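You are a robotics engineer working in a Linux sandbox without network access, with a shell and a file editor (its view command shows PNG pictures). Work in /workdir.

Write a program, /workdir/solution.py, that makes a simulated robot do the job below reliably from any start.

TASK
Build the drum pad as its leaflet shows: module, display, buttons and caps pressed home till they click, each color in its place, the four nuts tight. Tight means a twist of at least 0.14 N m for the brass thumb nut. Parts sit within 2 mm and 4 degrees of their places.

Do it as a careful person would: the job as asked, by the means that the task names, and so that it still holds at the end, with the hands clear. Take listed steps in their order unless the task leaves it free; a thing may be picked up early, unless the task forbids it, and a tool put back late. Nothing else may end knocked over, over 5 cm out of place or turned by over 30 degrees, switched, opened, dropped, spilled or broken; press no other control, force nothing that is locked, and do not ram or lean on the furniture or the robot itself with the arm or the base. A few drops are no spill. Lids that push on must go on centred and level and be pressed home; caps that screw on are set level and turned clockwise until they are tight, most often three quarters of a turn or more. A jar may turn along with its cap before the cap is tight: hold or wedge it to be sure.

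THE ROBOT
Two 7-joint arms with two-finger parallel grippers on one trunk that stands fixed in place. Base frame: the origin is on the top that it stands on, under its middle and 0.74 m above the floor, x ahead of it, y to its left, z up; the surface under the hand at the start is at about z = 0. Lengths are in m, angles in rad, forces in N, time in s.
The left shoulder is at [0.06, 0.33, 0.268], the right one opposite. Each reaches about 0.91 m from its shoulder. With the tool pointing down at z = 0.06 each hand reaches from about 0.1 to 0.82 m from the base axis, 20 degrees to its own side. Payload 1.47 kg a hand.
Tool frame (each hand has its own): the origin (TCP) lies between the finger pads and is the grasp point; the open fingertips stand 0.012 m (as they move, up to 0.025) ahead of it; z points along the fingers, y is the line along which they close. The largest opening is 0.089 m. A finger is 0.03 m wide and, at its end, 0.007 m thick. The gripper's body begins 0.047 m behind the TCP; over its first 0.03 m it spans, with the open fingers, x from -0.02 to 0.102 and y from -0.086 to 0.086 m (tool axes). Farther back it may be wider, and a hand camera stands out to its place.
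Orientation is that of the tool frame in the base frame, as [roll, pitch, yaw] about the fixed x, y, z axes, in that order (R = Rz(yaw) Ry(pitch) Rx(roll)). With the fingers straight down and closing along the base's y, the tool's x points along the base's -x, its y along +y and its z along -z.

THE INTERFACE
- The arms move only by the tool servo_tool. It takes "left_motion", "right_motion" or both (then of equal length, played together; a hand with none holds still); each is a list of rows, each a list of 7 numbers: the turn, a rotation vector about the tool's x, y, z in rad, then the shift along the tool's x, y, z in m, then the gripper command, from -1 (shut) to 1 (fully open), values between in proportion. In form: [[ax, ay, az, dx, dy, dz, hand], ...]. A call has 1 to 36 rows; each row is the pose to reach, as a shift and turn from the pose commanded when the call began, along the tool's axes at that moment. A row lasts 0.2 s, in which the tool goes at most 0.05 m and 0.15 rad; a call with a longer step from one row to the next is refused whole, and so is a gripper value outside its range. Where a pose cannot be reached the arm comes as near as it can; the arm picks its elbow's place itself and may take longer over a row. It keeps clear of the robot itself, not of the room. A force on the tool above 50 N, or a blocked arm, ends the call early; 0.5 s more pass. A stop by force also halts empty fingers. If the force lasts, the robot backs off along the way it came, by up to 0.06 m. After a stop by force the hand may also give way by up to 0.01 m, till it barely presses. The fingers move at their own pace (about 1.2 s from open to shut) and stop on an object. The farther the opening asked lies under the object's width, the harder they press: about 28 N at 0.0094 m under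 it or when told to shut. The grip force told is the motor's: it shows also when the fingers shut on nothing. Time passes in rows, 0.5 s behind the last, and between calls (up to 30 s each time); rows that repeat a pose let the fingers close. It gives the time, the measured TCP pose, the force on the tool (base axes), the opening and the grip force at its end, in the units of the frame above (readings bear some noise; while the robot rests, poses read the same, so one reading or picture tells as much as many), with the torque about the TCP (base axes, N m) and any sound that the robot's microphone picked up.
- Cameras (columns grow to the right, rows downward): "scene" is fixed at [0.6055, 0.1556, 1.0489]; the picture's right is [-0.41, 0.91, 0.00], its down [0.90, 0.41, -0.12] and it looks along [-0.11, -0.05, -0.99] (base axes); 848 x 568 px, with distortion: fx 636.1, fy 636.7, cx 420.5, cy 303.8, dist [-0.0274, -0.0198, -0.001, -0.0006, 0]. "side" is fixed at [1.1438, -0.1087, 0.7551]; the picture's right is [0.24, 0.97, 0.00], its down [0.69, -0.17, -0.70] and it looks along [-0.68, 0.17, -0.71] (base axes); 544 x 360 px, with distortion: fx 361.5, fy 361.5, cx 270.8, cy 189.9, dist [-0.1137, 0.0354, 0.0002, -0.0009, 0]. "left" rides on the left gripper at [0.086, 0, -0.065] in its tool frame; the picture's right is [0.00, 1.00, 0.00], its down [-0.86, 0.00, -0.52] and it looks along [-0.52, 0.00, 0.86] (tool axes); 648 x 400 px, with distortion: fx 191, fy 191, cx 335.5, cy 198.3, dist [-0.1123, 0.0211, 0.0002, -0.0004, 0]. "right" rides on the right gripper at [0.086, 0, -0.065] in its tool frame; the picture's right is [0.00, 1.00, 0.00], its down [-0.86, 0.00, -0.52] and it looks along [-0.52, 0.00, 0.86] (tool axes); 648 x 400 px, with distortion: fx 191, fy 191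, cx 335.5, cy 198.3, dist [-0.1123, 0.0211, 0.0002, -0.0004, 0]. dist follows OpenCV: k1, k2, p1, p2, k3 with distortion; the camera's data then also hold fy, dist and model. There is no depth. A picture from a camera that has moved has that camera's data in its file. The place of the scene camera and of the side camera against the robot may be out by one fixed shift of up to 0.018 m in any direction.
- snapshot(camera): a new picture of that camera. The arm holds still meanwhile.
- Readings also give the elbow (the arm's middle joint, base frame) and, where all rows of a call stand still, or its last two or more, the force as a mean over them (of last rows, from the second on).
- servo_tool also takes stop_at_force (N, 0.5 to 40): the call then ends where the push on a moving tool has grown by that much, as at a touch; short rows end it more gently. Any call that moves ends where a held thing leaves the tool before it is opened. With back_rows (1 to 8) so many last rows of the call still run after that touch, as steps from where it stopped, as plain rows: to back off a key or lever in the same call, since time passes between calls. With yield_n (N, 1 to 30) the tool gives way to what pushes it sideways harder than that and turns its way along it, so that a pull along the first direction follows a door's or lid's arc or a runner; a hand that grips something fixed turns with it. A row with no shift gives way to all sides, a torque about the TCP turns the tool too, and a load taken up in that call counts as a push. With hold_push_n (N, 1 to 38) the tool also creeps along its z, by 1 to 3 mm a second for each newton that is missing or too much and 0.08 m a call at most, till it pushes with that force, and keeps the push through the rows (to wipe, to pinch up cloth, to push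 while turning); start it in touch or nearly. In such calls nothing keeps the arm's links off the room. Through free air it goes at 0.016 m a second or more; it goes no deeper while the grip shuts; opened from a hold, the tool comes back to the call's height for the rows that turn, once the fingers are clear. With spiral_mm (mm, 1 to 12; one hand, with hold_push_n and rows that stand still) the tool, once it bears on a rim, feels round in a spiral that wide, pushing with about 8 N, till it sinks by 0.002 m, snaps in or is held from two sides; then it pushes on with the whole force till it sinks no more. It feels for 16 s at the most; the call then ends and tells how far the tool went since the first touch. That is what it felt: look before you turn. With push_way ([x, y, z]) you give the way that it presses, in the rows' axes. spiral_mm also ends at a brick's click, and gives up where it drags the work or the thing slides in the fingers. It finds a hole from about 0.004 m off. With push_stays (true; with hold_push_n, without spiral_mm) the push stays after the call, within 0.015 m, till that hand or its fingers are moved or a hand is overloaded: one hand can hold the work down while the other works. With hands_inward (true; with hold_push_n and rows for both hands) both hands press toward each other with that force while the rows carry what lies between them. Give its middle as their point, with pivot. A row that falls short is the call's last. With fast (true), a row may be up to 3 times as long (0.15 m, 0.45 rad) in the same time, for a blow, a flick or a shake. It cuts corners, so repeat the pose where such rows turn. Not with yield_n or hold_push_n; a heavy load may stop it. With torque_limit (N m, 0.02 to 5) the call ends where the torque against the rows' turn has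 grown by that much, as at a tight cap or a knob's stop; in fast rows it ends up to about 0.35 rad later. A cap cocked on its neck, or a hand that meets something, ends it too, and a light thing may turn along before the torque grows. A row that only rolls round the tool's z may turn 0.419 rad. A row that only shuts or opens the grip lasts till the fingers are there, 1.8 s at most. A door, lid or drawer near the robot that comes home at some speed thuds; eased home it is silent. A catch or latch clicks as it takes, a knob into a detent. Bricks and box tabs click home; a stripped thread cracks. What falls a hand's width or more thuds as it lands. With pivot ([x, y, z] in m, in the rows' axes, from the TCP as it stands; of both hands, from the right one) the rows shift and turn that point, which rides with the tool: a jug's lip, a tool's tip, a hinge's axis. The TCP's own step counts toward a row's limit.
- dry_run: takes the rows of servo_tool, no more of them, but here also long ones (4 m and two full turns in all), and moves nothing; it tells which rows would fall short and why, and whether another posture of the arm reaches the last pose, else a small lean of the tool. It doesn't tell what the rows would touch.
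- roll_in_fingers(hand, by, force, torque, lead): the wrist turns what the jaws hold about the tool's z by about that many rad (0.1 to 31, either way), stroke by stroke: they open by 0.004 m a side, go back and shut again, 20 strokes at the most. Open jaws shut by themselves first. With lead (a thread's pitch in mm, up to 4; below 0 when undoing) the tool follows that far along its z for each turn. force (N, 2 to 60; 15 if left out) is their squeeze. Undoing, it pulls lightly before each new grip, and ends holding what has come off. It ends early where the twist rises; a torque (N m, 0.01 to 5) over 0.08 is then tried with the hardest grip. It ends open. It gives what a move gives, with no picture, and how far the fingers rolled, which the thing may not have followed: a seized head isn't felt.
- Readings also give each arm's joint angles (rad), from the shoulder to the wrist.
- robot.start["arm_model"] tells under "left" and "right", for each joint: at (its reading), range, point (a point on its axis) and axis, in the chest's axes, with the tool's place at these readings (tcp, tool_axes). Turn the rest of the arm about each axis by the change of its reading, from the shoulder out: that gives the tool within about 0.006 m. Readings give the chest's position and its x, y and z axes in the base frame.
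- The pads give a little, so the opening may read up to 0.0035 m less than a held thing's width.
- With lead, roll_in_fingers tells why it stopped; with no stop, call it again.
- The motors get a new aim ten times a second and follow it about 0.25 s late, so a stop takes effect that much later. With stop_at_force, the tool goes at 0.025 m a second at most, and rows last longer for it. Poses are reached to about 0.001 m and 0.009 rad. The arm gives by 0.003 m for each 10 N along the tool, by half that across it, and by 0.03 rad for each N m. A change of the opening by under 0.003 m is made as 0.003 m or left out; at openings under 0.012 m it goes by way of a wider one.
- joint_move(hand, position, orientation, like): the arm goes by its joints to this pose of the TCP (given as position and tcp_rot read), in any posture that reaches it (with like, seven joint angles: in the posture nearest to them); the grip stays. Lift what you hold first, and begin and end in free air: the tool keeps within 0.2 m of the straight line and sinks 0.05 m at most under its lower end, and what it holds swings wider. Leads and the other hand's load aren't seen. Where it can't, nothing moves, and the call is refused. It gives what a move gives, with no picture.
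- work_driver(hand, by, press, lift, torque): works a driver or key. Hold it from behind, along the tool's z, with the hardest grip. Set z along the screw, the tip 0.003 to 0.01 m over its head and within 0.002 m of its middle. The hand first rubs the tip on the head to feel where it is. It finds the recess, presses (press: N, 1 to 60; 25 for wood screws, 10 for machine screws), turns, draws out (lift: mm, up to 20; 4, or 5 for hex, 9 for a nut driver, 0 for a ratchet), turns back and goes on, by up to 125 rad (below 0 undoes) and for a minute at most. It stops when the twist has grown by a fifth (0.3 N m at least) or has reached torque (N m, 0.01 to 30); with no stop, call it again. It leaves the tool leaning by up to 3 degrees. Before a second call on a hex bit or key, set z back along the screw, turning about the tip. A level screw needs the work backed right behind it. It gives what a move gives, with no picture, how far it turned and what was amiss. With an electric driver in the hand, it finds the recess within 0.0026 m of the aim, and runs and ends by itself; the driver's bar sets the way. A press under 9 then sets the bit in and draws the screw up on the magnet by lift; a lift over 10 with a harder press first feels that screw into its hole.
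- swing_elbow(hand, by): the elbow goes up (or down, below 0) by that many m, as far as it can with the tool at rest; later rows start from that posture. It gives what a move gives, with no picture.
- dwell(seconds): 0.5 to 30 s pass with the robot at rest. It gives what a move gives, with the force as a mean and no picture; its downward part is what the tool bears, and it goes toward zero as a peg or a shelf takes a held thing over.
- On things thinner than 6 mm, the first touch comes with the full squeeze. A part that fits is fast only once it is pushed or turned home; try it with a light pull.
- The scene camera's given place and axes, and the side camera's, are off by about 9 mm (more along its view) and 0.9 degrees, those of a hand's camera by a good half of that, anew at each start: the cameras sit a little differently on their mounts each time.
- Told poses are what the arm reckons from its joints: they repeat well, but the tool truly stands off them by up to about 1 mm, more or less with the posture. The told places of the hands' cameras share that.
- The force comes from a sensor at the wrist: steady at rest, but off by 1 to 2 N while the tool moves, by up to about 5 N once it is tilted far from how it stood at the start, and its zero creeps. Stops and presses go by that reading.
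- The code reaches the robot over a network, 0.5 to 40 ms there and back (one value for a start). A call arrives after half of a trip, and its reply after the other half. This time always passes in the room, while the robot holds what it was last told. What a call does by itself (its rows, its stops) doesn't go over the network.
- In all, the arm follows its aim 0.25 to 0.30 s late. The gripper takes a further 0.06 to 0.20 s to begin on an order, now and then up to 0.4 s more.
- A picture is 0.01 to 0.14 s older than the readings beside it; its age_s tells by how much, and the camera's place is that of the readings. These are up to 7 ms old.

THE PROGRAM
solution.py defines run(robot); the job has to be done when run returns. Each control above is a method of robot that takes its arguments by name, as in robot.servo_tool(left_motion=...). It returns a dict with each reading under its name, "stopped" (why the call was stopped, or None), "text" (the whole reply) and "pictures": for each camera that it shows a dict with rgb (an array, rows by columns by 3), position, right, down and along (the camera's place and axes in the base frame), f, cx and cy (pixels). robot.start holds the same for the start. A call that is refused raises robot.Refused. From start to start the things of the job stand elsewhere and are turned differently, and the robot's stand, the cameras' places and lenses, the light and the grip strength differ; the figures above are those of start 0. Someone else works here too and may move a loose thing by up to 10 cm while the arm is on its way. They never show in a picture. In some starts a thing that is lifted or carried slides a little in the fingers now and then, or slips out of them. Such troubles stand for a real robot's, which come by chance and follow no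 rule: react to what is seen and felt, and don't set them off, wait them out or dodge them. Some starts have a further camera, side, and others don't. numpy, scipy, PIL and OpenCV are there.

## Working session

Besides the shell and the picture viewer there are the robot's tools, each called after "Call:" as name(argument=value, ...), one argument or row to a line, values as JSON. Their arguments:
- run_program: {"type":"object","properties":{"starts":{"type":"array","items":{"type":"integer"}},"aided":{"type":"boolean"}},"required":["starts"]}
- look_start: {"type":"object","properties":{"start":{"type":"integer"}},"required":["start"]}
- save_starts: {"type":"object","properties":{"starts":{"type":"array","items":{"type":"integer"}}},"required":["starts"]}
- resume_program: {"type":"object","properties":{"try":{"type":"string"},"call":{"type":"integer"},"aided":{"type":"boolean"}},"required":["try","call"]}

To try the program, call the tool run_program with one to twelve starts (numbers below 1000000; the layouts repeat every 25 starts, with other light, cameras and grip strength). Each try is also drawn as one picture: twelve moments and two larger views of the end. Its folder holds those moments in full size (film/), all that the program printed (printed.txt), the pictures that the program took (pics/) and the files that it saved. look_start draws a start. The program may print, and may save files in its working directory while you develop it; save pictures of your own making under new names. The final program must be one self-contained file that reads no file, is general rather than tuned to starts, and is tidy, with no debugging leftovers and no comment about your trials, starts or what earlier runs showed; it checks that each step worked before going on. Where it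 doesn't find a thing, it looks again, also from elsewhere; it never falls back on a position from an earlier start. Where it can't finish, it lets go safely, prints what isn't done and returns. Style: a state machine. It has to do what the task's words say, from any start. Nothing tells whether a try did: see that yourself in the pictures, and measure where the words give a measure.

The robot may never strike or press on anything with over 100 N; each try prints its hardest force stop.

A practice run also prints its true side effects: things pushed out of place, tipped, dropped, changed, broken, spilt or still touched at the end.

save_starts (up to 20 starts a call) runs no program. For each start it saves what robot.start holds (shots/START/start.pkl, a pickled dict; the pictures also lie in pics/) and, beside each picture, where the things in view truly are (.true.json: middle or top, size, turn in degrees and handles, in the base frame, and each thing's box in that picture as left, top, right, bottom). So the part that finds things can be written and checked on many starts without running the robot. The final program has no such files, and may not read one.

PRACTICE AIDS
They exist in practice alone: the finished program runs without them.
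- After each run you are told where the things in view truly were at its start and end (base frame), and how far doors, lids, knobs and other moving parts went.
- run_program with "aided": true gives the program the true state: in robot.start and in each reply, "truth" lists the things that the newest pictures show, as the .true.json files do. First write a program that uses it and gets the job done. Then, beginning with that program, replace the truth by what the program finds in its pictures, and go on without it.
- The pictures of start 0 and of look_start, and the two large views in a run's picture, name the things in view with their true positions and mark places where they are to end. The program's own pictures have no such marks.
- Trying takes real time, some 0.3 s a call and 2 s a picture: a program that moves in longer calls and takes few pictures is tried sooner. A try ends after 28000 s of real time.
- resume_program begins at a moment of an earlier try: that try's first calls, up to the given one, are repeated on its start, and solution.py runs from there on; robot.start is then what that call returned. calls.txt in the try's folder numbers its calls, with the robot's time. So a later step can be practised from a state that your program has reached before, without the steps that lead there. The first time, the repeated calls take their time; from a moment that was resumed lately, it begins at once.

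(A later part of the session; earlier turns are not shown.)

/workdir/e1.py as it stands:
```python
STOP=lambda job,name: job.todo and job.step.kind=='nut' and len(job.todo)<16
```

Call:
run_program(
  starts=[1,25,27,30],
  aided=true,
)

```text
start 1: the program ran to its end; ended at 48 s after 54 calls; force stops 0; side effects: none; picture: runs/015_start1/film.png
truly, at the start (base frame, m): encoder board middle [0.448, 0.275, 0.045], turned 90.0 degrees; face plate middle [0.465, -0.31, 0.025], turned 90.0 degrees; controller module middle [0.592, -0.224, 0.016], turned 166.0 degrees; round display middle [0.653, 0.244, 0.019], turned 85.0 degrees; brass thumb nut middle [0.564, -0.149, 0.016], turned -66.0 degrees; brass thumb nut middle [0.597, -0.03, 0.016], turned -107.0 degrees; brass thumb nut middle [0.616, 0.046, 0.016], turned -165.0 degrees; brass thumb nut middle [0.607, -0.087, 0.016], turned -76.0 degrees; arcade button middle [0.685, 0.043, 0.018], turned 24.0 degrees; arcade button middle [0.645, 0.305, 0.028], turned 90.0 degrees; arcade button middle [0.58, 0.365, 0.028], turned 90.0 degrees; arcade button middle [0.573, 0.23, 0.022], turned -174.0 degrees; arcade button middle [0.635, 0.359, 0.023], turned 132.0 degrees; arcade button middle [0.58, 0.305, 0.028], turned 90.0 degrees; arcade button middle [0.69, -0.014, 0.017], turned 18.0 degrees; arcade button middle [0.502, 0.157, 0.023], turned 88.0 degrees
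truly, at the end (base frame, m): encoder board middle [0.448, 0.275, 0.045], turned 90.0 degrees; face plate middle [0.465, -0.31, 0.025], turned 90.0 degrees; controller module middle [0.592, -0.224, 0.016], turned 166.0 degrees; round display middle [0.653, 0.244, 0.019], turned 85.0 degrees; brass thumb nut middle [0.564, -0.149, 0.016], turned -66.0 degrees; brass thumb nut middle [0.597, -0.03, 0.016], turned -107.0 degrees; brass thumb nut middle [0.616, 0.046, 0.016], turned -165.0 degrees; brass thumb nut middle [0.607, -0.087, 0.016], turned -76.0 degrees; arcade button middle [0.685, 0.043, 0.018], turned 24.0 degrees; arcade button middle [0.645, 0.305, 0.028], turned 90.0 degrees; arcade button middle [0.58, 0.365, 0.028], turned 90.0 degrees; arcade button middle [0.573, 0.23, 0.022], turned -174.0 degrees; arcade button middle [0.635, 0.359, 0.023], turned 132.0 degrees; arcade button middle [0.58, 0.305, 0.028], turned 90.0 degrees; arcade button middle [0.69, -0.014, 0.017], turned 18.0 degrees; arcade button middle [0.502, 0.157, 0.023], turned 88.0 degrees
Setback with the board: the right arm fell short.
Setback with the board: the right arm fell short.
Setback with the board: the right arm fell short.
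Setback with the board: the right arm fell short.
Setback with the board: the right arm fell short.
Setback with the board: the right arm fell short.
Setback with the board: the right arm fell short.
Setback with the board: the right arm fell short.
Setback with the board: the right arm fell short.
Setback with the board: the right arm fell short.
Setback with the board: the right arm fell short.
Setback with the board: the right arm fell short.
Setback with the board: the right arm fell short.
Setback with the board: the right arm fell short.
Not done: the board, the blue module at (-54, 19), the slate display at (0, 52), the plate, the brass nut at (-100, -72), the brass nut at (100, 72), the brass nut at (100, -72), the brass nut at (-100, 72), the red button at (-72, -8), the yellow button at (-24, -8), the green button at (24, -8), the blue button at (72, -8), the white button at (-72, -50), the white button at (-24, -50), the red button at (24, -50), the blue button at (72, -50), the red cap at (-72, 52), the yellow cap at (-38, 52), the green cap at (38, 52), the blue cap at (72, 52).

start 25: the program ran to its end; ended at 884 s after 521 calls; force stops 1, the hardest at 113 N; side effects: none; picture: runs/015_start25/film.png
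truly, at the start (base frame, m): encoder board middle [0.193, 0.158, 0.045], turned 135.0 degrees; face plate middle [0.619, -0.244, 0.025], turned 135.0 degrees; controller module middle [0.569, 0.014, 0.016], turned -129.0 degrees; round display middle [0.578, -0.081, 0.019], turned -94.0 degrees; brass thumb nut middle [0.575, 0.09, 0.016], turned 166.0 degrees; brass thumb nut middle [0.673, -0.135, 0.016], turned 174.0 degrees; brass thumb nut middle [0.722, -0.038, 0.009], turned 141.0 degrees; brass thumb nut middle [0.351, 0.115, 0.016], turned 29.0 degrees; arcade button middle [0.294, 0.271, 0.023], turned 53.0 degrees; arcade button middle [0.34, 0.346, 0.018], turned 27.0 degrees; arcade button middle [0.223, 0.315, 0.028], turned 135.0 degrees; arcade button middle [0.376, 0.277, 0.023], turned 177.0 degrees; arcade button middle [0.269, 0.361, 0.028], turned 135.0 degrees; arcade button middle [0.415, 0.186, 0.023], turned -24.0 degrees; arcade button middle [0.336, 0.17, 0.023], turned -62.0 degrees; arcade button middle [0.478, 0.154, 0.023], turned -94.0 degrees
truly, at the end (base frame, m): encoder board middle [0.422, -0.02, 0.045], turned 135.0 degrees; face plate middle [0.619, -0.244, 0.025], turned 135.0 degrees; controller module middle [0.447, -0.071, 0.032], turned 136.0 degrees; round display middle [0.56, -0.081, 0.019], turned -117.0 degrees; brass thumb nut middle [0.575, 0.09, 0.016], turned 166.0 degrees; brass thumb nut middle [0.673, -0.135, 0.016], turned 174.0 degrees; brass thumb nut middle [0.722, -0.038, 0.009], turned 142.0 degrees; brass thumb nut middle [0.351, 0.115, 0.016], turned 29.0 degrees; arcade button middle [0.292, 0.273, 0.023], turned 113.0 degrees; arcade button middle [0.34, 0.345, 0.017], turned 16.0 degrees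; arcade button middle [0.223, 0.315, 0.028], turned 135.0 degrees; arcade button middle [0.376, 0.274, 0.023], turned -118.0 degrees; arcade button middle [0.269, 0.361, 0.028], turned 135.0 degrees; arcade button middle [0.414, 0.183, 0.023], turned -89.0 degrees; arcade button middle [0.333, 0.169, 0.023], turned -127.0 degrees; arcade button middle [0.475, 0.154, 0.023], turned -159.0 degrees
Setback with the board: the fingers met something on their way down.
Setback with the board: the fingers met something on their way down.
Setback with the blue module at (-54, 19): the fingers met something on their way down.
Setback with the blue module at (-54, 19): the fingers met something on their way down.
Setback with the blue module at (-54, 19): it doesn't go in.
Setback with the blue module at (-54, 19): the right arm fell short.
Setback with the blue module at (-54, 19): the right arm was stopped on its way.
Setback with the slate display at (0, 52): the left arm fell short.
Setback with the slate display at (0, 52): the left arm fell short.
Setback with the slate display at (0, 52): the left arm fell short.
Setback with the slate display at (0, 52): it is nowhere to be seen.
Setback with the slate display at (0, 52): it is nowhere to be seen.
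Setback with the slate display at (0, 52): it is nowhere to be seen.
Setback with the slate display at (0, 52): it is nowhere to be seen.
Setback with the slate display at (0, 52): it is nowhere to be seen.
Setback with the slate display at (0, 52): it is nowhere to be seen.
Not done: the slate display at (0, 52), the plate, the brass nut at (-100, -72), the brass nut at (100, 72), the brass nut at (100, -72), the brass nut at (-100, 72), the red button at (-72, -8), the yellow button at (-24, -8), the green button at (24, -8), the blue button at (72, -8), the white button at (-72, -50), the white button at (-24, -50), the red button at (24, -50), the blue button at (72, -50), the red cap at (-72, 52), the yellow cap at (-38, 52), the green cap at (38, 52), the blue cap at (72, 52).

start 27: the program ran to its end; ended at 46 s after 54 calls; force stops 0; side effects: pad leaflet is still touched; picture: runs/015_start27/film.png
truly, at the start (base frame, m): encoder board middle [0.193, 0.087, 0.045], turned 135.0 degrees; face plate middle [0.619, -0.314, 0.025], turned 135.0 degrees; controller module middle [0.528, -0.209, 0.016], turned -133.0 degrees; round display middle [0.663, -0.045, 0.015], turned 73.0 degrees; brass thumb nut middle [0.65, -0.143, 0.016], turned 131.0 degrees; brass thumb nut middle [0.612, -0.103, 0.016], turned -19.0 degrees; brass thumb nut middle [0.454, 0.065, 0.016], turned -151.0 degrees; brass thumb nut middle [0.484, 0.168, 0.007], turned -117.0 degrees; arcade button middle [0.315, 0.107, 0.022], turned 84.0 degrees; arcade button middle [0.311, 0.248, 0.028], turned 135.0 degrees; arcade button middle [0.223, 0.244, 0.028], turned 135.0 degrees; arcade button middle [0.603, -0.013, 0.022], turned 70.0 degrees; arcade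 button middle [0.269, 0.29, 0.028], turned 135.0 degrees; arcade button middle [0.286, 0.201, 0.023], turned 24.0 degrees; arcade button middle [0.34, 0.046, 0.022], turned -78.0 degrees; arcade button middle [0.372, 0.183, 0.023], turned 179.0 degrees
truly, at the end (base frame, m): encoder board middle [0.193, 0.087, 0.045], turned 135.0 degrees; face plate middle [0.619, -0.314, 0.025], turned 135.0 degrees; controller module middle [0.528, -0.209, 0.016], turned -133.0 degrees; round display middle [0.663, -0.045, 0.015], turned 73.0 degrees; brass thumb nut middle [0.65, -0.143, 0.016], turned 131.0 degrees; brass thumb nut middle [0.613, -0.103, 0.016], turned -19.0 degrees; brass thumb nut middle [0.454, 0.065, 0.016], turned -151.0 degrees; brass thumb nut middle [0.484, 0.168, 0.007], turned -117.0 degrees; arcade button middle [0.315, 0.107, 0.023], turned 83.0 degrees; arcade button middle [0.311, 0.248, 0.028], turned 135.0 degrees; arcade button middle [0.223, 0.244, 0.028], turned 135.0 degrees; arcade button middle [0.603, -0.012, 0.023], turned 71.0 degrees; arcade button middle [0.269, 0.29, 0.028], turned 135.0 degrees; arcade button middle [0.286, 0.201, 0.023], turned 22.0 degrees; arcade button middle [0.34, 0.047, 0.023], turned -78.0 degrees; arcade button middle [0.372, 0.183, 0.023], turned 179.0 degrees
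Setback with the board: the right arm fell short.
Setback with the board: the right arm fell short.
Setback with the board: the right arm fell short.
Setback with the board: the right arm fell short.
Setback with the board: the right arm fell short.
Setback with the board: the right arm fell short.
Setback with the board: the right arm fell short.
Setback with the board: the right arm fell short.
Setback with the board: the right arm fell short.
Setback with the board: the right arm fell short.
Setback with the board: the right arm fell short.
Setback with the board: the right arm fell short.
Setback with the board: the right arm fell short.
Setback with the board: the right arm fell short.
Not done: the board, the blue module at (-54, 19), the slate display at (0, 52), the plate, the brass nut at (-100, -72), the brass nut at (100, 72), the brass nut at (100, -72), the brass nut at (-100, 72), the red button at (-72, -8), the yellow button at (-24, -8), the green button at (24, -8), the blue button at (72, -8), the white button at (-72, -50), the white button at (-24, -50), the red button at (24, -50), the blue button at (72, -50), the red cap at (-72, 52), the yellow cap at (-38, 52), the green cap at (38, 52), the blue cap at (72, 52).

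start 30: the program ran to its end; ended at 47 s after 54 calls; force stops 0; side effects: none; picture: runs/015_start30/film.png
truly, at the start (base frame, m): encoder board middle [0.448, 0.175, 0.045], turned 90.0 degrees; face plate middle [0.465, -0.41, 0.025], turned 90.0 degrees; controller module middle [0.615, -0.26, 0.016], turned -70.0 degrees; round display middle [0.623, 0.136, 0.019], turned -66.0 degrees; brass thumb nut middle [0.667, -0.22, 0.016], turned 114.0 degrees; brass thumb nut middle [0.594, -0.154, 0.016], turned -66.0 degrees; brass thumb nut middle [0.549, 0.027, 0.016], turned 137.0 degrees; brass thumb nut middle [0.619, -0.077, 0.016], turned 37.0 degrees; arcade button middle [0.636, 0.072, 0.022], turned -34.0 degrees; arcade button middle [0.617, -0.034, 0.022], turned -51.0 degrees; arcade button middle [0.58, 0.265, 0.028], turned 90.0 degrees; arcade button middle [0.477, 0.049, 0.023], turned 16.0 degrees; arcade button middle [0.658, 0.267, 0.023], turned 160.0 degrees; arcade button middle [0.614, 0.195, 0.023], turned -40.0 degrees; arcade button middle [0.556, 0.076, 0.023], turned -166.0 degrees; arcade button middle [0.686, -0.018, 0.017], turned 28.0 degrees
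truly, at the end (base frame, m): encoder board middle [0.448, 0.175, 0.045], turned 90.0 degrees; face plate middle [0.465, -0.41, 0.025], turned 90.0 degrees; controller module middle [0.615, -0.26, 0.016], turned -70.0 degrees; round display middle [0.623, 0.136, 0.019], turned -66.0 degrees; brass thumb nut middle [0.667, -0.22, 0.016], turned 114.0 degrees; brass thumb nut middle [0.594, -0.154, 0.016], turned -66.0 degrees; brass thumb nut middle [0.549, 0.027, 0.016], turned 137.0 degrees; brass thumb nut middle [0.619, -0.077, 0.016], turned 37.0 degrees; arcade button middle [0.636, 0.072, 0.022], turned -34.0 degrees; arcade button middle [0.617, -0.034, 0.022], turned -51.0 degrees; arcade button middle [0.58, 0.265, 0.028], turned 90.0 degrees; arcade button middle [0.477, 0.049, 0.023], turned 16.0 degrees; arcade button middle [0.658, 0.267, 0.023], turned 160.0 degrees; arcade button middle [0.614, 0.195, 0.023], turned -40.0 degrees; arcade button middle [0.556, 0.076, 0.023], turned -166.0 degrees; arcade button middle [0.686, -0.018, 0.017], turned 28.0 degrees
Setback with the board: the right arm fell short.
Setback with the board: the right arm fell short.
Setback with the board: the right arm fell short.
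Setback with the board: the right arm fell short.
Setback with the board: the right arm fell short.
Setback with the board: the right arm fell short.
Setback with the board: the right arm fell short.
Setback with the board: the right arm fell short.
Setback with the board: the right arm fell short.
Setback with the board: the right arm fell short.
Setback with the board: the right arm fell short.
Setback with the board: the right arm fell short.
Setback with the board: the right arm fell short.
Setback with the board: the right arm fell short.
Not done: the board, the blue module at (-54, 19), the slate display at (0, 52), the plate, the brass nut at (-100, -72), the brass nut at (100, 72), the brass nut at (100, -72), the brass nut at (-100, 72), the red button at (-72, -8), the yellow button at (-24, -8), the green button at (24, -8), the blue button at (72, -8), the white button at (-72, -50), the white button at (-24, -50), the red button at (24, -50), the blue button at (72, -50), the red cap at (-72, 52), the yellow cap at (-38, 52), the green cap at (38, 52), the blue cap at (72, 52).
```

```bash
cd /workdir; head -12 runs/015_start1/out.txt | cut -c1-250; head -8 runs/015_start27/out.txt | cut -c1-250; grep -n "STATE\|SETBACK" runs/015_start25/out.txt | head -50 | cut -c1-150
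```

```text
STATE #0 0.0 survey the board wall 0
     #1 2.9 r servo n11 [ 330.7 -321.9  356.5] w88.7 F [0.0, 0.1, 0.0] Tz 0.01  {'right hand out of reach, approached as far as the arm can': "row 7 (row 7: the arm would meet the robot's body; short by 0.024 m an"}
     #2 4.6 r servo n2 [ 330.7 -321.8  356.5] w88.7 F [0.0, 0.1, 0.0] Tz 0.01  
SETBACK the board the right arm fell short
STATE #2 4.6 recover the board wall 4
     #3 5.5 r servo n2 [ 330.7 -321.8  356.5] w88.7 F [0.0, 0.1, 0.0] Tz 0.01  
     #4 6.3 r servo n1 [ 330.9 -321.   366.8] w88.7 F [-0.1, 0.3, -0.1] Tz -0.01  
     #5 7.0 r servo n5 [ 330.9 -320.9  366.7] w88.7 F [0.0, 0.2, -0.2] Tz 0.0  {'right hand out of reach, approached as far as the arm can': "row 1 (row 1: the arm would meet the robot's body; short by 0.031 m an"}
     #6 7.9 r servo n2 [ 330.9 -320.9  366.7] w88.7 F [0.1, 0.1, -0.1] Tz 0.0  
SETBACK the board the right arm fell short
STATE #6 7.9 recover the board wall 8
     #7 8.8 r servo n2 [ 330.9 -320.9  366.7] w88.7 F [0.0, 0.1, -0.2] Tz -0.01  
STATE #0 0.0 survey the board wall 0
     #1 2.0 r servo n11 [ 359.8 -326.2  327.5] w88.8 F [-0.2, 0.1, -0.1] Tz 0.0  {'right hand out of reach, approached as far as the arm can': "row 6 (row 6: the arm would meet the robot's body; short by 0.011 m an", 'the right forearm leant on somet
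     #2 2.9 r servo n2 [ 359.3 -326.5  327.8] w88.8 F [0.0, 0.1, -0.2] Tz 0.0  
SETBACK the board the right arm fell short
STATE #2 2.9 recover the board wall 7
     #3 3.9 r servo n2 [ 359.3 -326.5  327.7] w88.8 F [0.0, 0.1, -0.2] Tz 0.0  
     #4 4.6 r servo n1 [ 359.  -325.6  338.3] w88.8 F [-0.1, 0.1, 0.1] Tz -0.01  
     #5 5.3 r servo n5 [ 359.1 -326.5  337.9] w88.8 F [0.0, 0.0, -0.1] Tz 0.0  {'right hand out of reach, approached as far as the arm can': "row 1 (row 1: the arm would meet the robot's body; short by 0.032 m an"}
1:STATE #0 0.0 survey the board wall 0
52:STATE #38 45.1 take_panel the board wall 107
68:SETBACK the board the fingers met something on their way down
69:STATE #49 90.0 recover the board wall 155
75:STATE #54 96.6 take_panel the board wall 166
85:SETBACK the board the fingers met something on their way down
86:STATE #61 106.2 recover the board wall 179
90:STATE #64 111.1 take_panel the board wall 188
103:STATE #72 122.0 fit_panel the board wall 204
117:STATE #82 134.4 inspect the blue module at (-54, 19) wall 228
124:STATE #87 139.1 take_part the blue module at (-54, 19) wall 236
127:SETBACK the blue module at (-54, 19) the fingers met something on their way down
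128:STATE #89 144.8 recover the blue module at (-54, 19) wall 243
132:STATE #92 150.1 inspect the blue module at (-54, 19) wall 253
140:STATE #98 158.4 take_part the blue module at (-54, 19) wall 263
144:SETBACK the blue module at (-54, 19) the fingers met something on their way down
145:STATE #101 164.6 recover the blue module at (-54, 19) wall 272
151:STATE #106 170.9 inspect the blue module at (-54, 19) wall 283
158:STATE #111 177.8 take_part the blue module at (-54, 19) wall 291
166:STATE #118 187.5 fit_part the blue module at (-54, 19) wall 301
182:STATE #129 217.4 fit_part the blue module at (-54, 19) wall 414
201:STATE #142 246.6 fit_part the blue module at (-54, 19) wall 539
218:SETBACK the blue module at (-54, 19) it doesn't go in
219:STATE #154 270.2 recover the blue module at (-54, 19) wall 644
222:STATE #156 272.2 set_down the blue module at (-54, 19) wall 652
226:SETBACK the blue module at (-54, 19) the right arm fell short
227:STATE #159 276.2 recover the blue module at (-54, 19) wall 669
230:STATE #161 278.4 set_down the blue module at (-54, 19) wall 679
232:SETBACK the blue module at (-54, 19) the right arm was stopped on its way
233:STATE #162 280.0 recover the blue module at (-54, 19) wall 683
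236:STATE #164 282.2 set_down the blue module at (-54, 19) wall 691
242:STATE #169 289.0 inspect the blue module at (-54, 19) wall 711
249:STATE #174 294.5 inspect the blue module at (-54, 19) wall 721
261:STATE #184 310.2 take_part the blue module at (-54, 19) wall 739
266:STATE #188 317.5 fit_part the blue module at (-54, 19) wall 748
283:STATE #199 336.9 press the blue module at (-54, 19) wall 824
284:STATE #199 336.9 search the slate display at (0, 52) wall 824
312:SETBACK the slate display at (0, 52) the left arm fell short
313:STATE #226 365.7 recover the slate display at (0, 52) wall 858
317:STATE #229 369.7 search the slate display at (0, 52) wall 861
340:SETBACK the slate display at (0, 52) the left arm fell short
341:STATE #251 391.0 recover the slate display at (0, 52) wall 886
347:STATE #256 397.0 search the slate display at (0, 52) wall 891
372:SETBACK the slate display at (0, 52) the left arm fell short
373:STATE #280 422.1 recover the slate display at (0, 52) wall 920
380:STATE #286 431.1 search the slate display at (0, 52) wall 928
410:SETBACK the slate display at (0, 52) it is nowhere to be seen
411:STATE #315 460.6 recover the slate display at (0, 52) wall 1010
415:STATE #318 495.2 search the slate display at (0, 52) wall 1036
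445:STATE #347 523.7 inspect the slate display at (0, 52) wall 1110
```

```bash
cd /workdir && wc -l src/*.py dev.py e1.py && cat build.sh
```

```text
  207 src/a_geometry.py
  234 src/b_kit.py
  220 src/c_view.py
  197 src/d_arm.py
  241 src/e_parts.py
  187 src/f_bench.py
  255 src/g_plan.py
  370 src/h_job.py
   98 dev.py
    1 e1.py
 2010 total
#!/bin/bash
# ./build.sh [extra.py ...] -> solution.py ; always also lib.py
cd /workdir; cat src/*.py > lib.py; cat lib.py "$@" > solution.py
```

```bash
cd /workdir && cat src/a_geometry.py src/b_kit.py
```

```text
"""Builds the drum pad kit in the order of its leaflet.

The hand cameras are calibrated on the kit itself. Every part is found by fitting its shape to
the pictures, stood upright if it lies, taken from above and fitted to its seat under force
control. A state machine (class Job) drives the work and checks each step before the next.
"""
import copy
import functools
import itertools

import cv2
import numpy as np
from scipy import ndimage
from scipy.spatial.transform import Rotation

# ------------------------------------------------------------------------------------------------
# Geometry
# ------------------------------------------------------------------------------------------------

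MM = 0.001
DEG = np.pi / 180
UP = np.array([0.0, 0.0, 1.0])
FLIP = np.diag([1.0, -1.0, -1.0])


def turn(vector):
    return cv2.Rodrigues(np.asarray(vector, float))[0]


def turn_vector(matrix):
    return Rotation.from_matrix(matrix).as_rotvec()


def unit(vector):
    return vector / (np.linalg.norm(vector, axis=-1, keepdims=True) + 1e-12)


def wrap(angle):
    return (angle + np.pi) % (2 * np.pi) - np.pi


def heading(vector):
    return np.arctan2(vector[..., 1], vector[..., 0])


def level(angle):
    return np.stack([np.cos(angle), np.sin(angle), 0.0 * angle], -1)


def apart(a, b):
    """Level distance between points."""
    return np.linalg.norm(np.subtract(a, b)[..., :2], axis=-1)


def pointing(yaw, lean=0.0, roll=0.0):
    """Tool axes with the fingers down, the camera's side toward yaw and raised by lean."""
    angles = np.stack(np.broadcast_arrays(yaw, -lean, roll), -1)
    return Rotation.from_euler("ZYX", angles).as_matrix() @ FLIP


def pointing_angles(axes):
    yaw, pitch, roll = Rotation.from_matrix(axes @ FLIP).as_euler("ZYX").T
    return yaw, -pitch, roll


def combinations(*choices):
    """One array for each list of choices; together they run through all combinations."""
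    return [grid.ravel() for grid in np.meshgrid(*choices, indexing="ij")]


def upper_hull(values):
    """The lowest arch that lies on or above all the values."""
    left, here, right = np.ogrid[(slice(len(values)),) * 3]
    share = (here - left) / np.maximum(right - left, 1)
    chords = values[left] + share * (values[right] - values[left])
    return np.where((left <= here) & (here <= right), chords, -np.inf).max((0, 2))


class Pose:
    """A place p and axes R. Called with points in its own frame, it gives them in the parent's."""

    def __init__(self, p=(0, 0, 0), R=np.eye(3)):
        self.p, self.R = np.array(p, float), np.array(R, float)

    @staticmethod
    def flat(p, yaw):
        return Pose(p, turn(UP * yaw))

    def __call__(self, points):
        return np.asarray(points, float) @ self.R.T + self.p

    def __mul__(self, other):
        return Pose(self(other.p), self.R @ other.R)

    def local(self, points):
        return (np.asarray(points, float) - self.p) @ self.R

    def inverse(self):
        return Pose(-self.p @ self.R, self.R.T)

    def shifted(self, by):
        return Pose(self.p + by, self.R)

    def raised(self, by):
        return self.shifted(UP * by)

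    def at_height(self, z):
        return self.raised(z - self.p[2])

    def nudged(self, step):
        """Shifted by step[:3] and turned about its origin by step[3:], in the parent's axes."""
        return Pose(self.p + step[:3], turn(step[3:]) @ self.R)

    def step_to(self, other):
        return np.r_[other.p - self.p, turn_vector(other.R @ self.R.T)]

    def near(self, other, distance, angle):
        step = self.step_to(other)
        return np.linalg.norm(step[:3]) < distance and np.linalg.norm(step[3:]) < angle

    @property
    def yaw(self):
        return heading(self.R[:, 0])

    @property
    def axis(self):
        return self.R[:, 2]

    @property
    def tilt(self):
        return float(np.arccos(np.clip(self.R[2, 2], -1, 1)))


class Poses:
    """Many poses at once."""

    def __init__(self, p, R):
        self.p, self.R = np.array(p, float), np.array(R, float)

    @staticmethod
    def of(*poses):
        return Poses([pose.p for pose in poses], [pose.R for pose in poses])

    def __len__(self):
        return len(self.p)

    def __getitem__(self, index):
        return (Poses if self.p[index].ndim > 1 else Pose)(self.p[index], self.R[index])

    def __call__(self, points):
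        return points @ self.R.transpose(0, 2, 1) + self.p[:, None]

    def __mul__(self, pose):
        return Poses(self.p + self.R @ pose.p, self.R @ pose.R)

    def raised(self, by):
        return Poses(self.p + np.multiply.outer(by, UP), self.R)


def ring(u, v, z, radius, count):
    """Samples of a level circle given in mm: rows of a point (m) and the tangent there."""
    a = (np.arange(count) + 0.5) * 2 * np.pi / count
    points = np.c_[u + radius * np.cos(a), v + radius * np.sin(a), np.full(count, z)]
    return np.c_[points * MM, -np.sin(a), np.cos(a), np.zeros(count)]


def line(start, end, count):
    """Samples of a straight edge given in mm, in the form of ring()."""
    start, end = np.array(start, float), np.array(end, float)
    share = (np.arange(count)[:, None] + 1) / (count + 1)
    return np.c_[(start + share * (end - start)) * MM, np.tile(unit(end - start), (count, 1))]


def frame(u, v, z, width, depth, across, along):
    """Samples of a level rectangle given in mm, in the form of ring()."""
    corners = [(u + i * width / 2, v + j * depth / 2, z)
               for i, j in ((-1, -1), (1, -1), (1, 1), (-1, 1))]
    return np.vstack([line(corners[k], corners[(k + 1) % 4], (across, along)[k % 2])
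                      for k in range(4)])


def placed(edges, pose):
    return np.c_[pose(edges[:, :3]), edges[:, 3:] @ pose.R.T]


def box_points(low, high, spacing):
    """Points on the faces of a box."""
    ticks = [np.linspace(a, b, max(2, int(np.ceil(abs(b - a) / spacing)) + 1))
             for a, b in zip(low, high)]
    grid = np.stack(np.meshgrid(*ticks, indexing="ij"), -1).reshape(-1, 3)
    return grid[(np.isclose(grid, low) | np.isclose(grid, high)).any(1)]


def least_squares(residuals, count, firmness, noise, rounds=4):
    """Robust Gauss-Newton from zero. firmness(x) gives further residuals, which are trusted."""
    x = np.zeros(count)
    for _ in range(rounds):
        r, prior = residuals(x), firmness(x)
        steps = x + 1e-5 * np.eye(count)
        slope = np.stack([residuals(s) - r for s in steps], 1) / 1e-5
        hold = np.stack([firmness(s) - prior for s in steps], 1) / 1e-5
        weight = 1 / (1 + (r / noise) ** 2)
        normal = slope.T @ (slope * weight[:, None]) + hold.T @ hold + 1e-3 * np.eye(count)
        x = x - np.linalg.solve(normal, slope.T @ (r * weight) + hold.T @ prior)
    return x


# ------------------------------------------------------------------------------------------------
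# The kit. Its frames have u to the right and v upward in the leaflet's view from above.
# ------------------------------------------------------------------------------------------------

MAT = 9 * MM
BUTTON_HOLES = [(u, v) for v in (-8, -50) for u in (-72, -24, 24, 72)]
SHAFTS = [(u, 52) for u in (-72, -38, 38, 72)]
STUDS = [(-100, -72), (100, 72), (100, -72), (-100, 72)]
PINS = [(-48, -29), (48, -29), (78, 19)]


def is_purple(rgb):
    r, g, b = np.moveaxis(rgb, -1, 0)
    return ((b > 1.25 * g + 6) & (r > 1.05 * g + 3) & (b > r)).astype(np.float32)


def is_green(rgb):
    r, g, b = np.moveaxis(rgb, -1, 0)
    return ((g > 1.25 * r + 4) & (g > 1.1 * b + 4)).astype(np.float32)


def is_charcoal(rgb):
    r, g, b = np.moveaxis(rgb, -1, 0)
    return ((np.ptp(rgb, axis=-1) < 0.3 * g + 6) & (g < 135)).astype(np.float32)


def block(u, v, width, depth, low, high):
    """A box given in mm, as its lowest and its highest corner."""
    return np.array([(u - width / 2, v - depth / 2, low), (u + width / 2, v + depth / 2, high)]) * MM


def reverse(edges):
    return edges * [1, 1, 1, -1, -1, -1]


def riser(spacing, length):
    return [block(side * spacing, 0, 10, length, 0, 23) for side in (-1, 1)] + [
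        block(0, 0, 2 * spacing, 14, 0, 16)]


class Panel:
    """One of the three large things. Its origin is the middle of its top, which rests at rest."""

    def __init__(self, size, rest, tint, face, edges, blocks, stand=()):
        self.size, self.rest, self.tint = np.array(size) * MM, rest * MM, tint
        self.face, self.edges = np.vstack(face)[:, :3], np.vstack(edges)
        self.blocks, self.stand = blocks, stand

    def covers(self, pose, points, margin=0.0):
        return (np.abs(pose.local(points)[..., :2]) < self.size / 2 + margin).all(-1)


PANELS = {
    "case": Panel(
        (220, 164), 49, is_purple, [frame(0, 0, 0, 195, 140, 6, 5)],
        [frame(0, 0, 0, 219.7, 163.6, 18, 14), frame(0, 0, 0, 212.1, 156, 14, 10),
         frame(0, 0, -30.6, 148.9, 99.4, 14, 10)] + [ring(u, v, -28, 4.6, 8) for u, v in PINS],
        [block(0, 0, 220, 164, -40, -31)] + [block(u, v, 6, 6, -40, 15) for u, v in STUDS]
        + [block(u, v, 11, 11, -40, 0) for u, v in STUDS]
        + [block(u, 0, 4, 164, -40, 0) for u in (-108, 108)]
        + [block(0, v, 220, 4, -40, 0) for v in (-80, 80)]),
    "board": Panel(
        (180, 132), 25, is_green, [frame(0, 0, 0, 165, 70, 6, 3), frame(0, -10, 0, 90, 40, 3, 1)],
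        [frame(0, 0, 0, 179.4, 131.4, 16, 12)] + [ring(u, v, 0, 2.5, 6) for u, v in PINS]
        + [frame(u + side, v, 0, 6.6, 10.6, 1, 2) for u, v in BUTTON_HOLES for side in (-5, 5)],
        [block(0, 0, 180, 132, -2, 0), block(0, 19, 20, 20, 0, 16), block(-54, 19, 36, 8, 0, 9),
         block(0, 52, 20, 8, 0, 11.6)] + [block(u, v, 13, 13, 0, 8) for u, v in SHAFTS]
        + [block(u, v, 6, 6, 0, 42) for u, v in SHAFTS], riser(55, 96)),
    "plate": Panel(
        (220, 164), 27, is_charcoal, [frame(0, 0, 0, 195, 150, 6, 5), frame(0, 0, 0, 100, 55, 4, 0)],
        [frame(0, 0, 0, 219.6, 163.6, 16, 12), ring(0, 52, 0, 16.6, 20)]
        + [ring(u, v, 0, 12.1, 14) for u, v in BUTTON_HOLES]
        + [ring(u, v, 0, 4.7, 6) for u, v in SHAFTS],
        [block(0, 0, 220, 164, -4, 0)], riser(48, 122)),
}
MAT_BLOCK = block(0, -35.5, 856, 307, 0, 9)
LEAFLET = np.array([(-211, 0, 2), (211, 0, 2), (211, 146, 268), (-211, 146, 268)])
LEAFLET_EDGES = np.vstack([line(LEAFLET[k - 1], LEAFLET[k], 20) for k in range(4)])
LEAFLET_BLOCKS = [block(0, 146, 422, 292 * (1 - k / 14), 0, 268 * (k + 1) / 14) for k in range(14)]


class Shape:
    """A small part, about its middle: drums (radius, from, to) in mm, and marks on its two ends.

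    Seen from outside, every edge has the part's own colour on its left.
    """

    def __init__(self, height, drums, top=(), bottom=(), box=None, bevel=0, holes=()):
        self.height, self.box, self.holes = height * MM, box, holes
        down = np.r_[0, 0, self.height / 2, 0, 0, 0]
        skin = [ring(0, 0, z, r, int(r * 2.5))[:, :3] for radius, low, high in drums
                for z in np.linspace(low, high, int((high - low) / 3) + 2) for r in (radius, 4)]
        self.skin = np.vstack(skin + ([box_points(*np.array(box) * MM, 3 * MM)] if box else []))
        self.skin -= down[:3]
        drums = [(radius, max(low, bevel), min(high, height - bevel)) for radius, low, high in drums]
        self.drums = (np.reshape(drums, (-1, 3)) - [0, height / 2, height / 2]) * MM
        self.top, self.bottom = (np.reshape(marks, (-1, 6)) - down for marks in (top, bottom))
        rims = [(ring(0, 0, z, radius, int(radius * 1.8)) - down, way * UP)
                for radius, *ends in drums for z, way in zip(ends, (-1, 1))]
        self.rims = np.vstack([np.zeros((0, 9))] + [
            np.c_[rim, np.cross(rim[:, 3:], UP) + way] for rim, way in rims])

    def edges(self, eye):
        """The edges that show from eye, in the part's frame, and which of them part two colours."""
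        rows = [self.rims]
        for radius, low, high in self.drums:
            half = np.arccos(min(1, radius / np.hypot(*eye[:2])))
            count = int((high - low) / (3.5 * MM) * np.hypot(*unit(eye)[:2]) + 0.5)
            for share in (-1, -0.5, -0.17, 0.17, 0.5, 1) if self.holes else (-1, 1):
                out = level(heading(eye) + share * half)
                rows += [[np.r_[radius * out + UP * z, UP, out]]
                         for z in low + (high - low) * (np.arange(count) + 0.5) / max(count, 1)]
        points, tangents, outward = np.hsplit(np.vstack(rows), 3)
        rays = (points + 0.2 * MM * outward - eye)[:, None]
        enter, leave = np.sort((self.drums[:, 1:] - eye[2]) / (rays[..., 2:] + 1e-12), axis=2).T
        nearest = (-(rays[..., :2] @ eye[:2]) / ((rays[..., :2] ** 2).sum(2) + 1e-12)).T

        def free(limit):
            share = np.clip(nearest, enter, np.minimum(leave, limit)).T
            gap = np.linalg.norm(eye[:2] + share[..., None] * rays[..., :2], axis=2)
            return ((gap > self.drums[:, 0]) | (enter.T > limit)).all(1)

        sense = np.sign((np.cross(tangents, eye - points) * outward).sum(1, keepdims=True))
        marks = np.vstack([self.top[unit(eye - self.top[:, :3])[:, 2] > 0.2],
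                           self.bottom[unit(eye - self.bottom[:, :3])[:, 2] < -0.2]])
        return (np.vstack([np.c_[points, tangents * sense][free(1)], marks]),
                np.r_[free(9)[free(1)], np.ones(len(marks), bool)])

    def depth(self, axes):
        """How far it reaches below its middle when turned so."""
        return -float((self.skin @ axes[2]).min())


SHAPES = {
    "button": Shape(38.5, [(11.6, 0, 26.5), (14.4, 26.5, 30.8), (11.1, 30.8, 38.5)], bevel=0.7),
    "cap": Shape(17.6, [(9.2, 0, 17.6)], bottom=ring(0, 0, 0, 3.3, 8), bevel=0.9, holes=(-1,)),
    "nut": Shape(13, [(6.2, 0, 3.8), (9.8, 3.8, 13)], reverse(ring(0, 0, 13, 2.7, 6)),
                 ring(0, 0, 0, 2.7, 6), bevel=0.1, holes=(-1, 1)),
    "display": Shape(20, [(15, 9, 20)], reverse(np.vstack([
        ring(0, 0, 20, 13.4, 16)[np.r_[:10, 14:16]], frame(0, -10.7, 20.3, 9.5, 5.7, 5, 4)])),
        box=[(-13, -7, 0), (13, 7, 9)]),
    "module": Shape(14, [], np.vstack([
        frame(0, 0, 11.7, 46, 20, 12, 4), reverse(frame(4, 0, 12.4, 9, 9, 3, 3)),
        reverse(frame(-18.4, 0, 14.4, 8, 8.6, 3, 3)[:9])]), box=[(-23, -10, 0), (23, 10, 12)]),
}
KINDS = {"red": ("button", "cap"), "green": ("button", "cap"), "white": ("button",),
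         "blue": ("button", "cap", "module"), "yellow": ("button", "cap"), "brass": ("nut",),
         "slate": ("display",)}


class Fit:
    """How a kind of part is held and fitted, in mm and N.

    width is what the fingers span at the height waist, and neck what they span when they hold it
    for fitting, with their tips at the height tips. foot is its seat's height above the table.
    It meets its seat entry above that, has found its way in below loose, and push feels it in.
    """

    def __init__(self, width, waist, neck, tips, foot, entry, loose, push):
        self.width, self.waist, self.neck, self.tips, self.foot, self.entry, self.loose = (
            np.array([width, waist, neck, tips, foot, entry, loose]) * MM)
        self.push = push


FITS = {"module": Fit(20, 7, 20, 4, 25, 9.5, 2, 30), "display": Fit(30, 14.5, 30, 10, 31, 6.5, 2.5, 25),
        "nut": Fit(19.4, 8.4, 19.4, 3.5, 53, 11, 7.5, 9), "cap": Fit(18.4, 8.8, 18.4, 6, 55, 12, 5, 20),
        "button": Fit(28.8, 28.6, 22.2, 31.8, 26, 27, 5, 25)}


class Step:
    """A step of the leaflet: what is fitted, and its place in the case's frame."""

    def __init__(self, kind, colour=None, at=(0, 0)):
        self.kind, self.colour, self.at = kind, colour, at
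        top = ({"board": 25 * MM, "plate": 53 * MM}[kind] if kind in PANELS
               else FITS[kind].foot + SHAPES[kind].height / 2)
        self.place = Pose((at[0] * MM, at[1] * MM, top - PANELS["case"].rest))

    def __str__(self):
        return f"the {self.kind}" if self.kind in PANELS else f"the {self.colour} {self.kind} at {self.at}"


ROW = ("red", "yellow", "green", "blue")
STEPS = ([Step("board"), Step("module", "blue", (-54, 19)), Step("display", "slate", (0, 52)),
          Step("plate")] + [Step("nut", "brass", at) for at in STUDS]
         + [Step("button", *s) for s in zip(ROW + ("white", "white", "red", "blue"), BUTTON_HOLES)]
         + [Step("cap", *s) for s in zip(ROW, SHAFTS)])


# ------------------------------------------------------------------------------------------------
# The hand
# ------------------------------------------------------------------------------------------------

FULL_OPENING = 0.089
PAD = 15 * MM
MOUNT = Pose((0.0863, 0, -0.065), np.array([[0, 1, 0], [-0.85574, 0, -0.5174],
                                            [-0.5174, 0, 0.85574]]).T)
MOUNT_SPREAD = np.array([0.004, 0.004, 0.004, 0.01, 0.01, 0.01, 0.001])
FINGERTIPS = np.vstack([edge for side in (-1, 1) for edge in (
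    line((15, side * 46, 10.8), (15, side * 51.3, 10.8), 2),
    line((15, side * 51.6, 10), (15, side * 51.6, -5), 4),
    line((10, side * 44.35, 10.3), (-15, side * 44.35, 10.3), 4),
    line((-15, side * 44.35, 8), (-15, side * 44.35, -15), 4))])


def tip_lead(opening):
    """How far the fingertips stand ahead of the TCP."""
    return float(np.interp(opening / MM, [0, 20, 30, 45, 60, 75, 89],
                           [24.4, 25.4, 25.1, 23.5, 21, 17.3, 12.5])) * MM


def hand_boxes(opening):
    """The hand as boxes in the tool frame: pads, fingers, links, palm, camera, body and wrist."""
    inner, tip = opening / 2 / MM, tip_lead(opening) / MM
    halves = [((-15, inner, tip - 19), (15, inner + 6.5, tip)),
              ((-16, inner, tip - 40), (16, inner + 12, tip - 19)),
              ((-18, inner, -47), (18, inner + 34, tip - 44))]
    boxes = [((x0, side * y0, z0), (x1, side * y1, z1))
             for (x0, y0, z0), (x1, y1, z1) in halves for side in (-1, 1)]
    boxes += [((-21, -66 - inner / 2, -80), (21, 66 + inner / 2, -47)),
              ((66, -22, -95), (103, 22, -47)),
              ((-38, -60, -150), (38, 60, -80))]
    return np.array(boxes) * MM


@functools.lru_cache(64)
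def hand_skin(opening):
    """Points on the hand. All but the pads have a margin around them."""
    margins = np.array([0, 0, 1, 1, 3, 3, 3, 3, 3]) * MM
    spacings = np.array([5, 5, 8, 8, 12, 12, 15, 13, 22]) * MM
    return np.vstack([box_points(low - margin, high + margin, spacing)
                      for (low, high), margin, spacing in zip(hand_boxes(opening), margins, spacings)])
```

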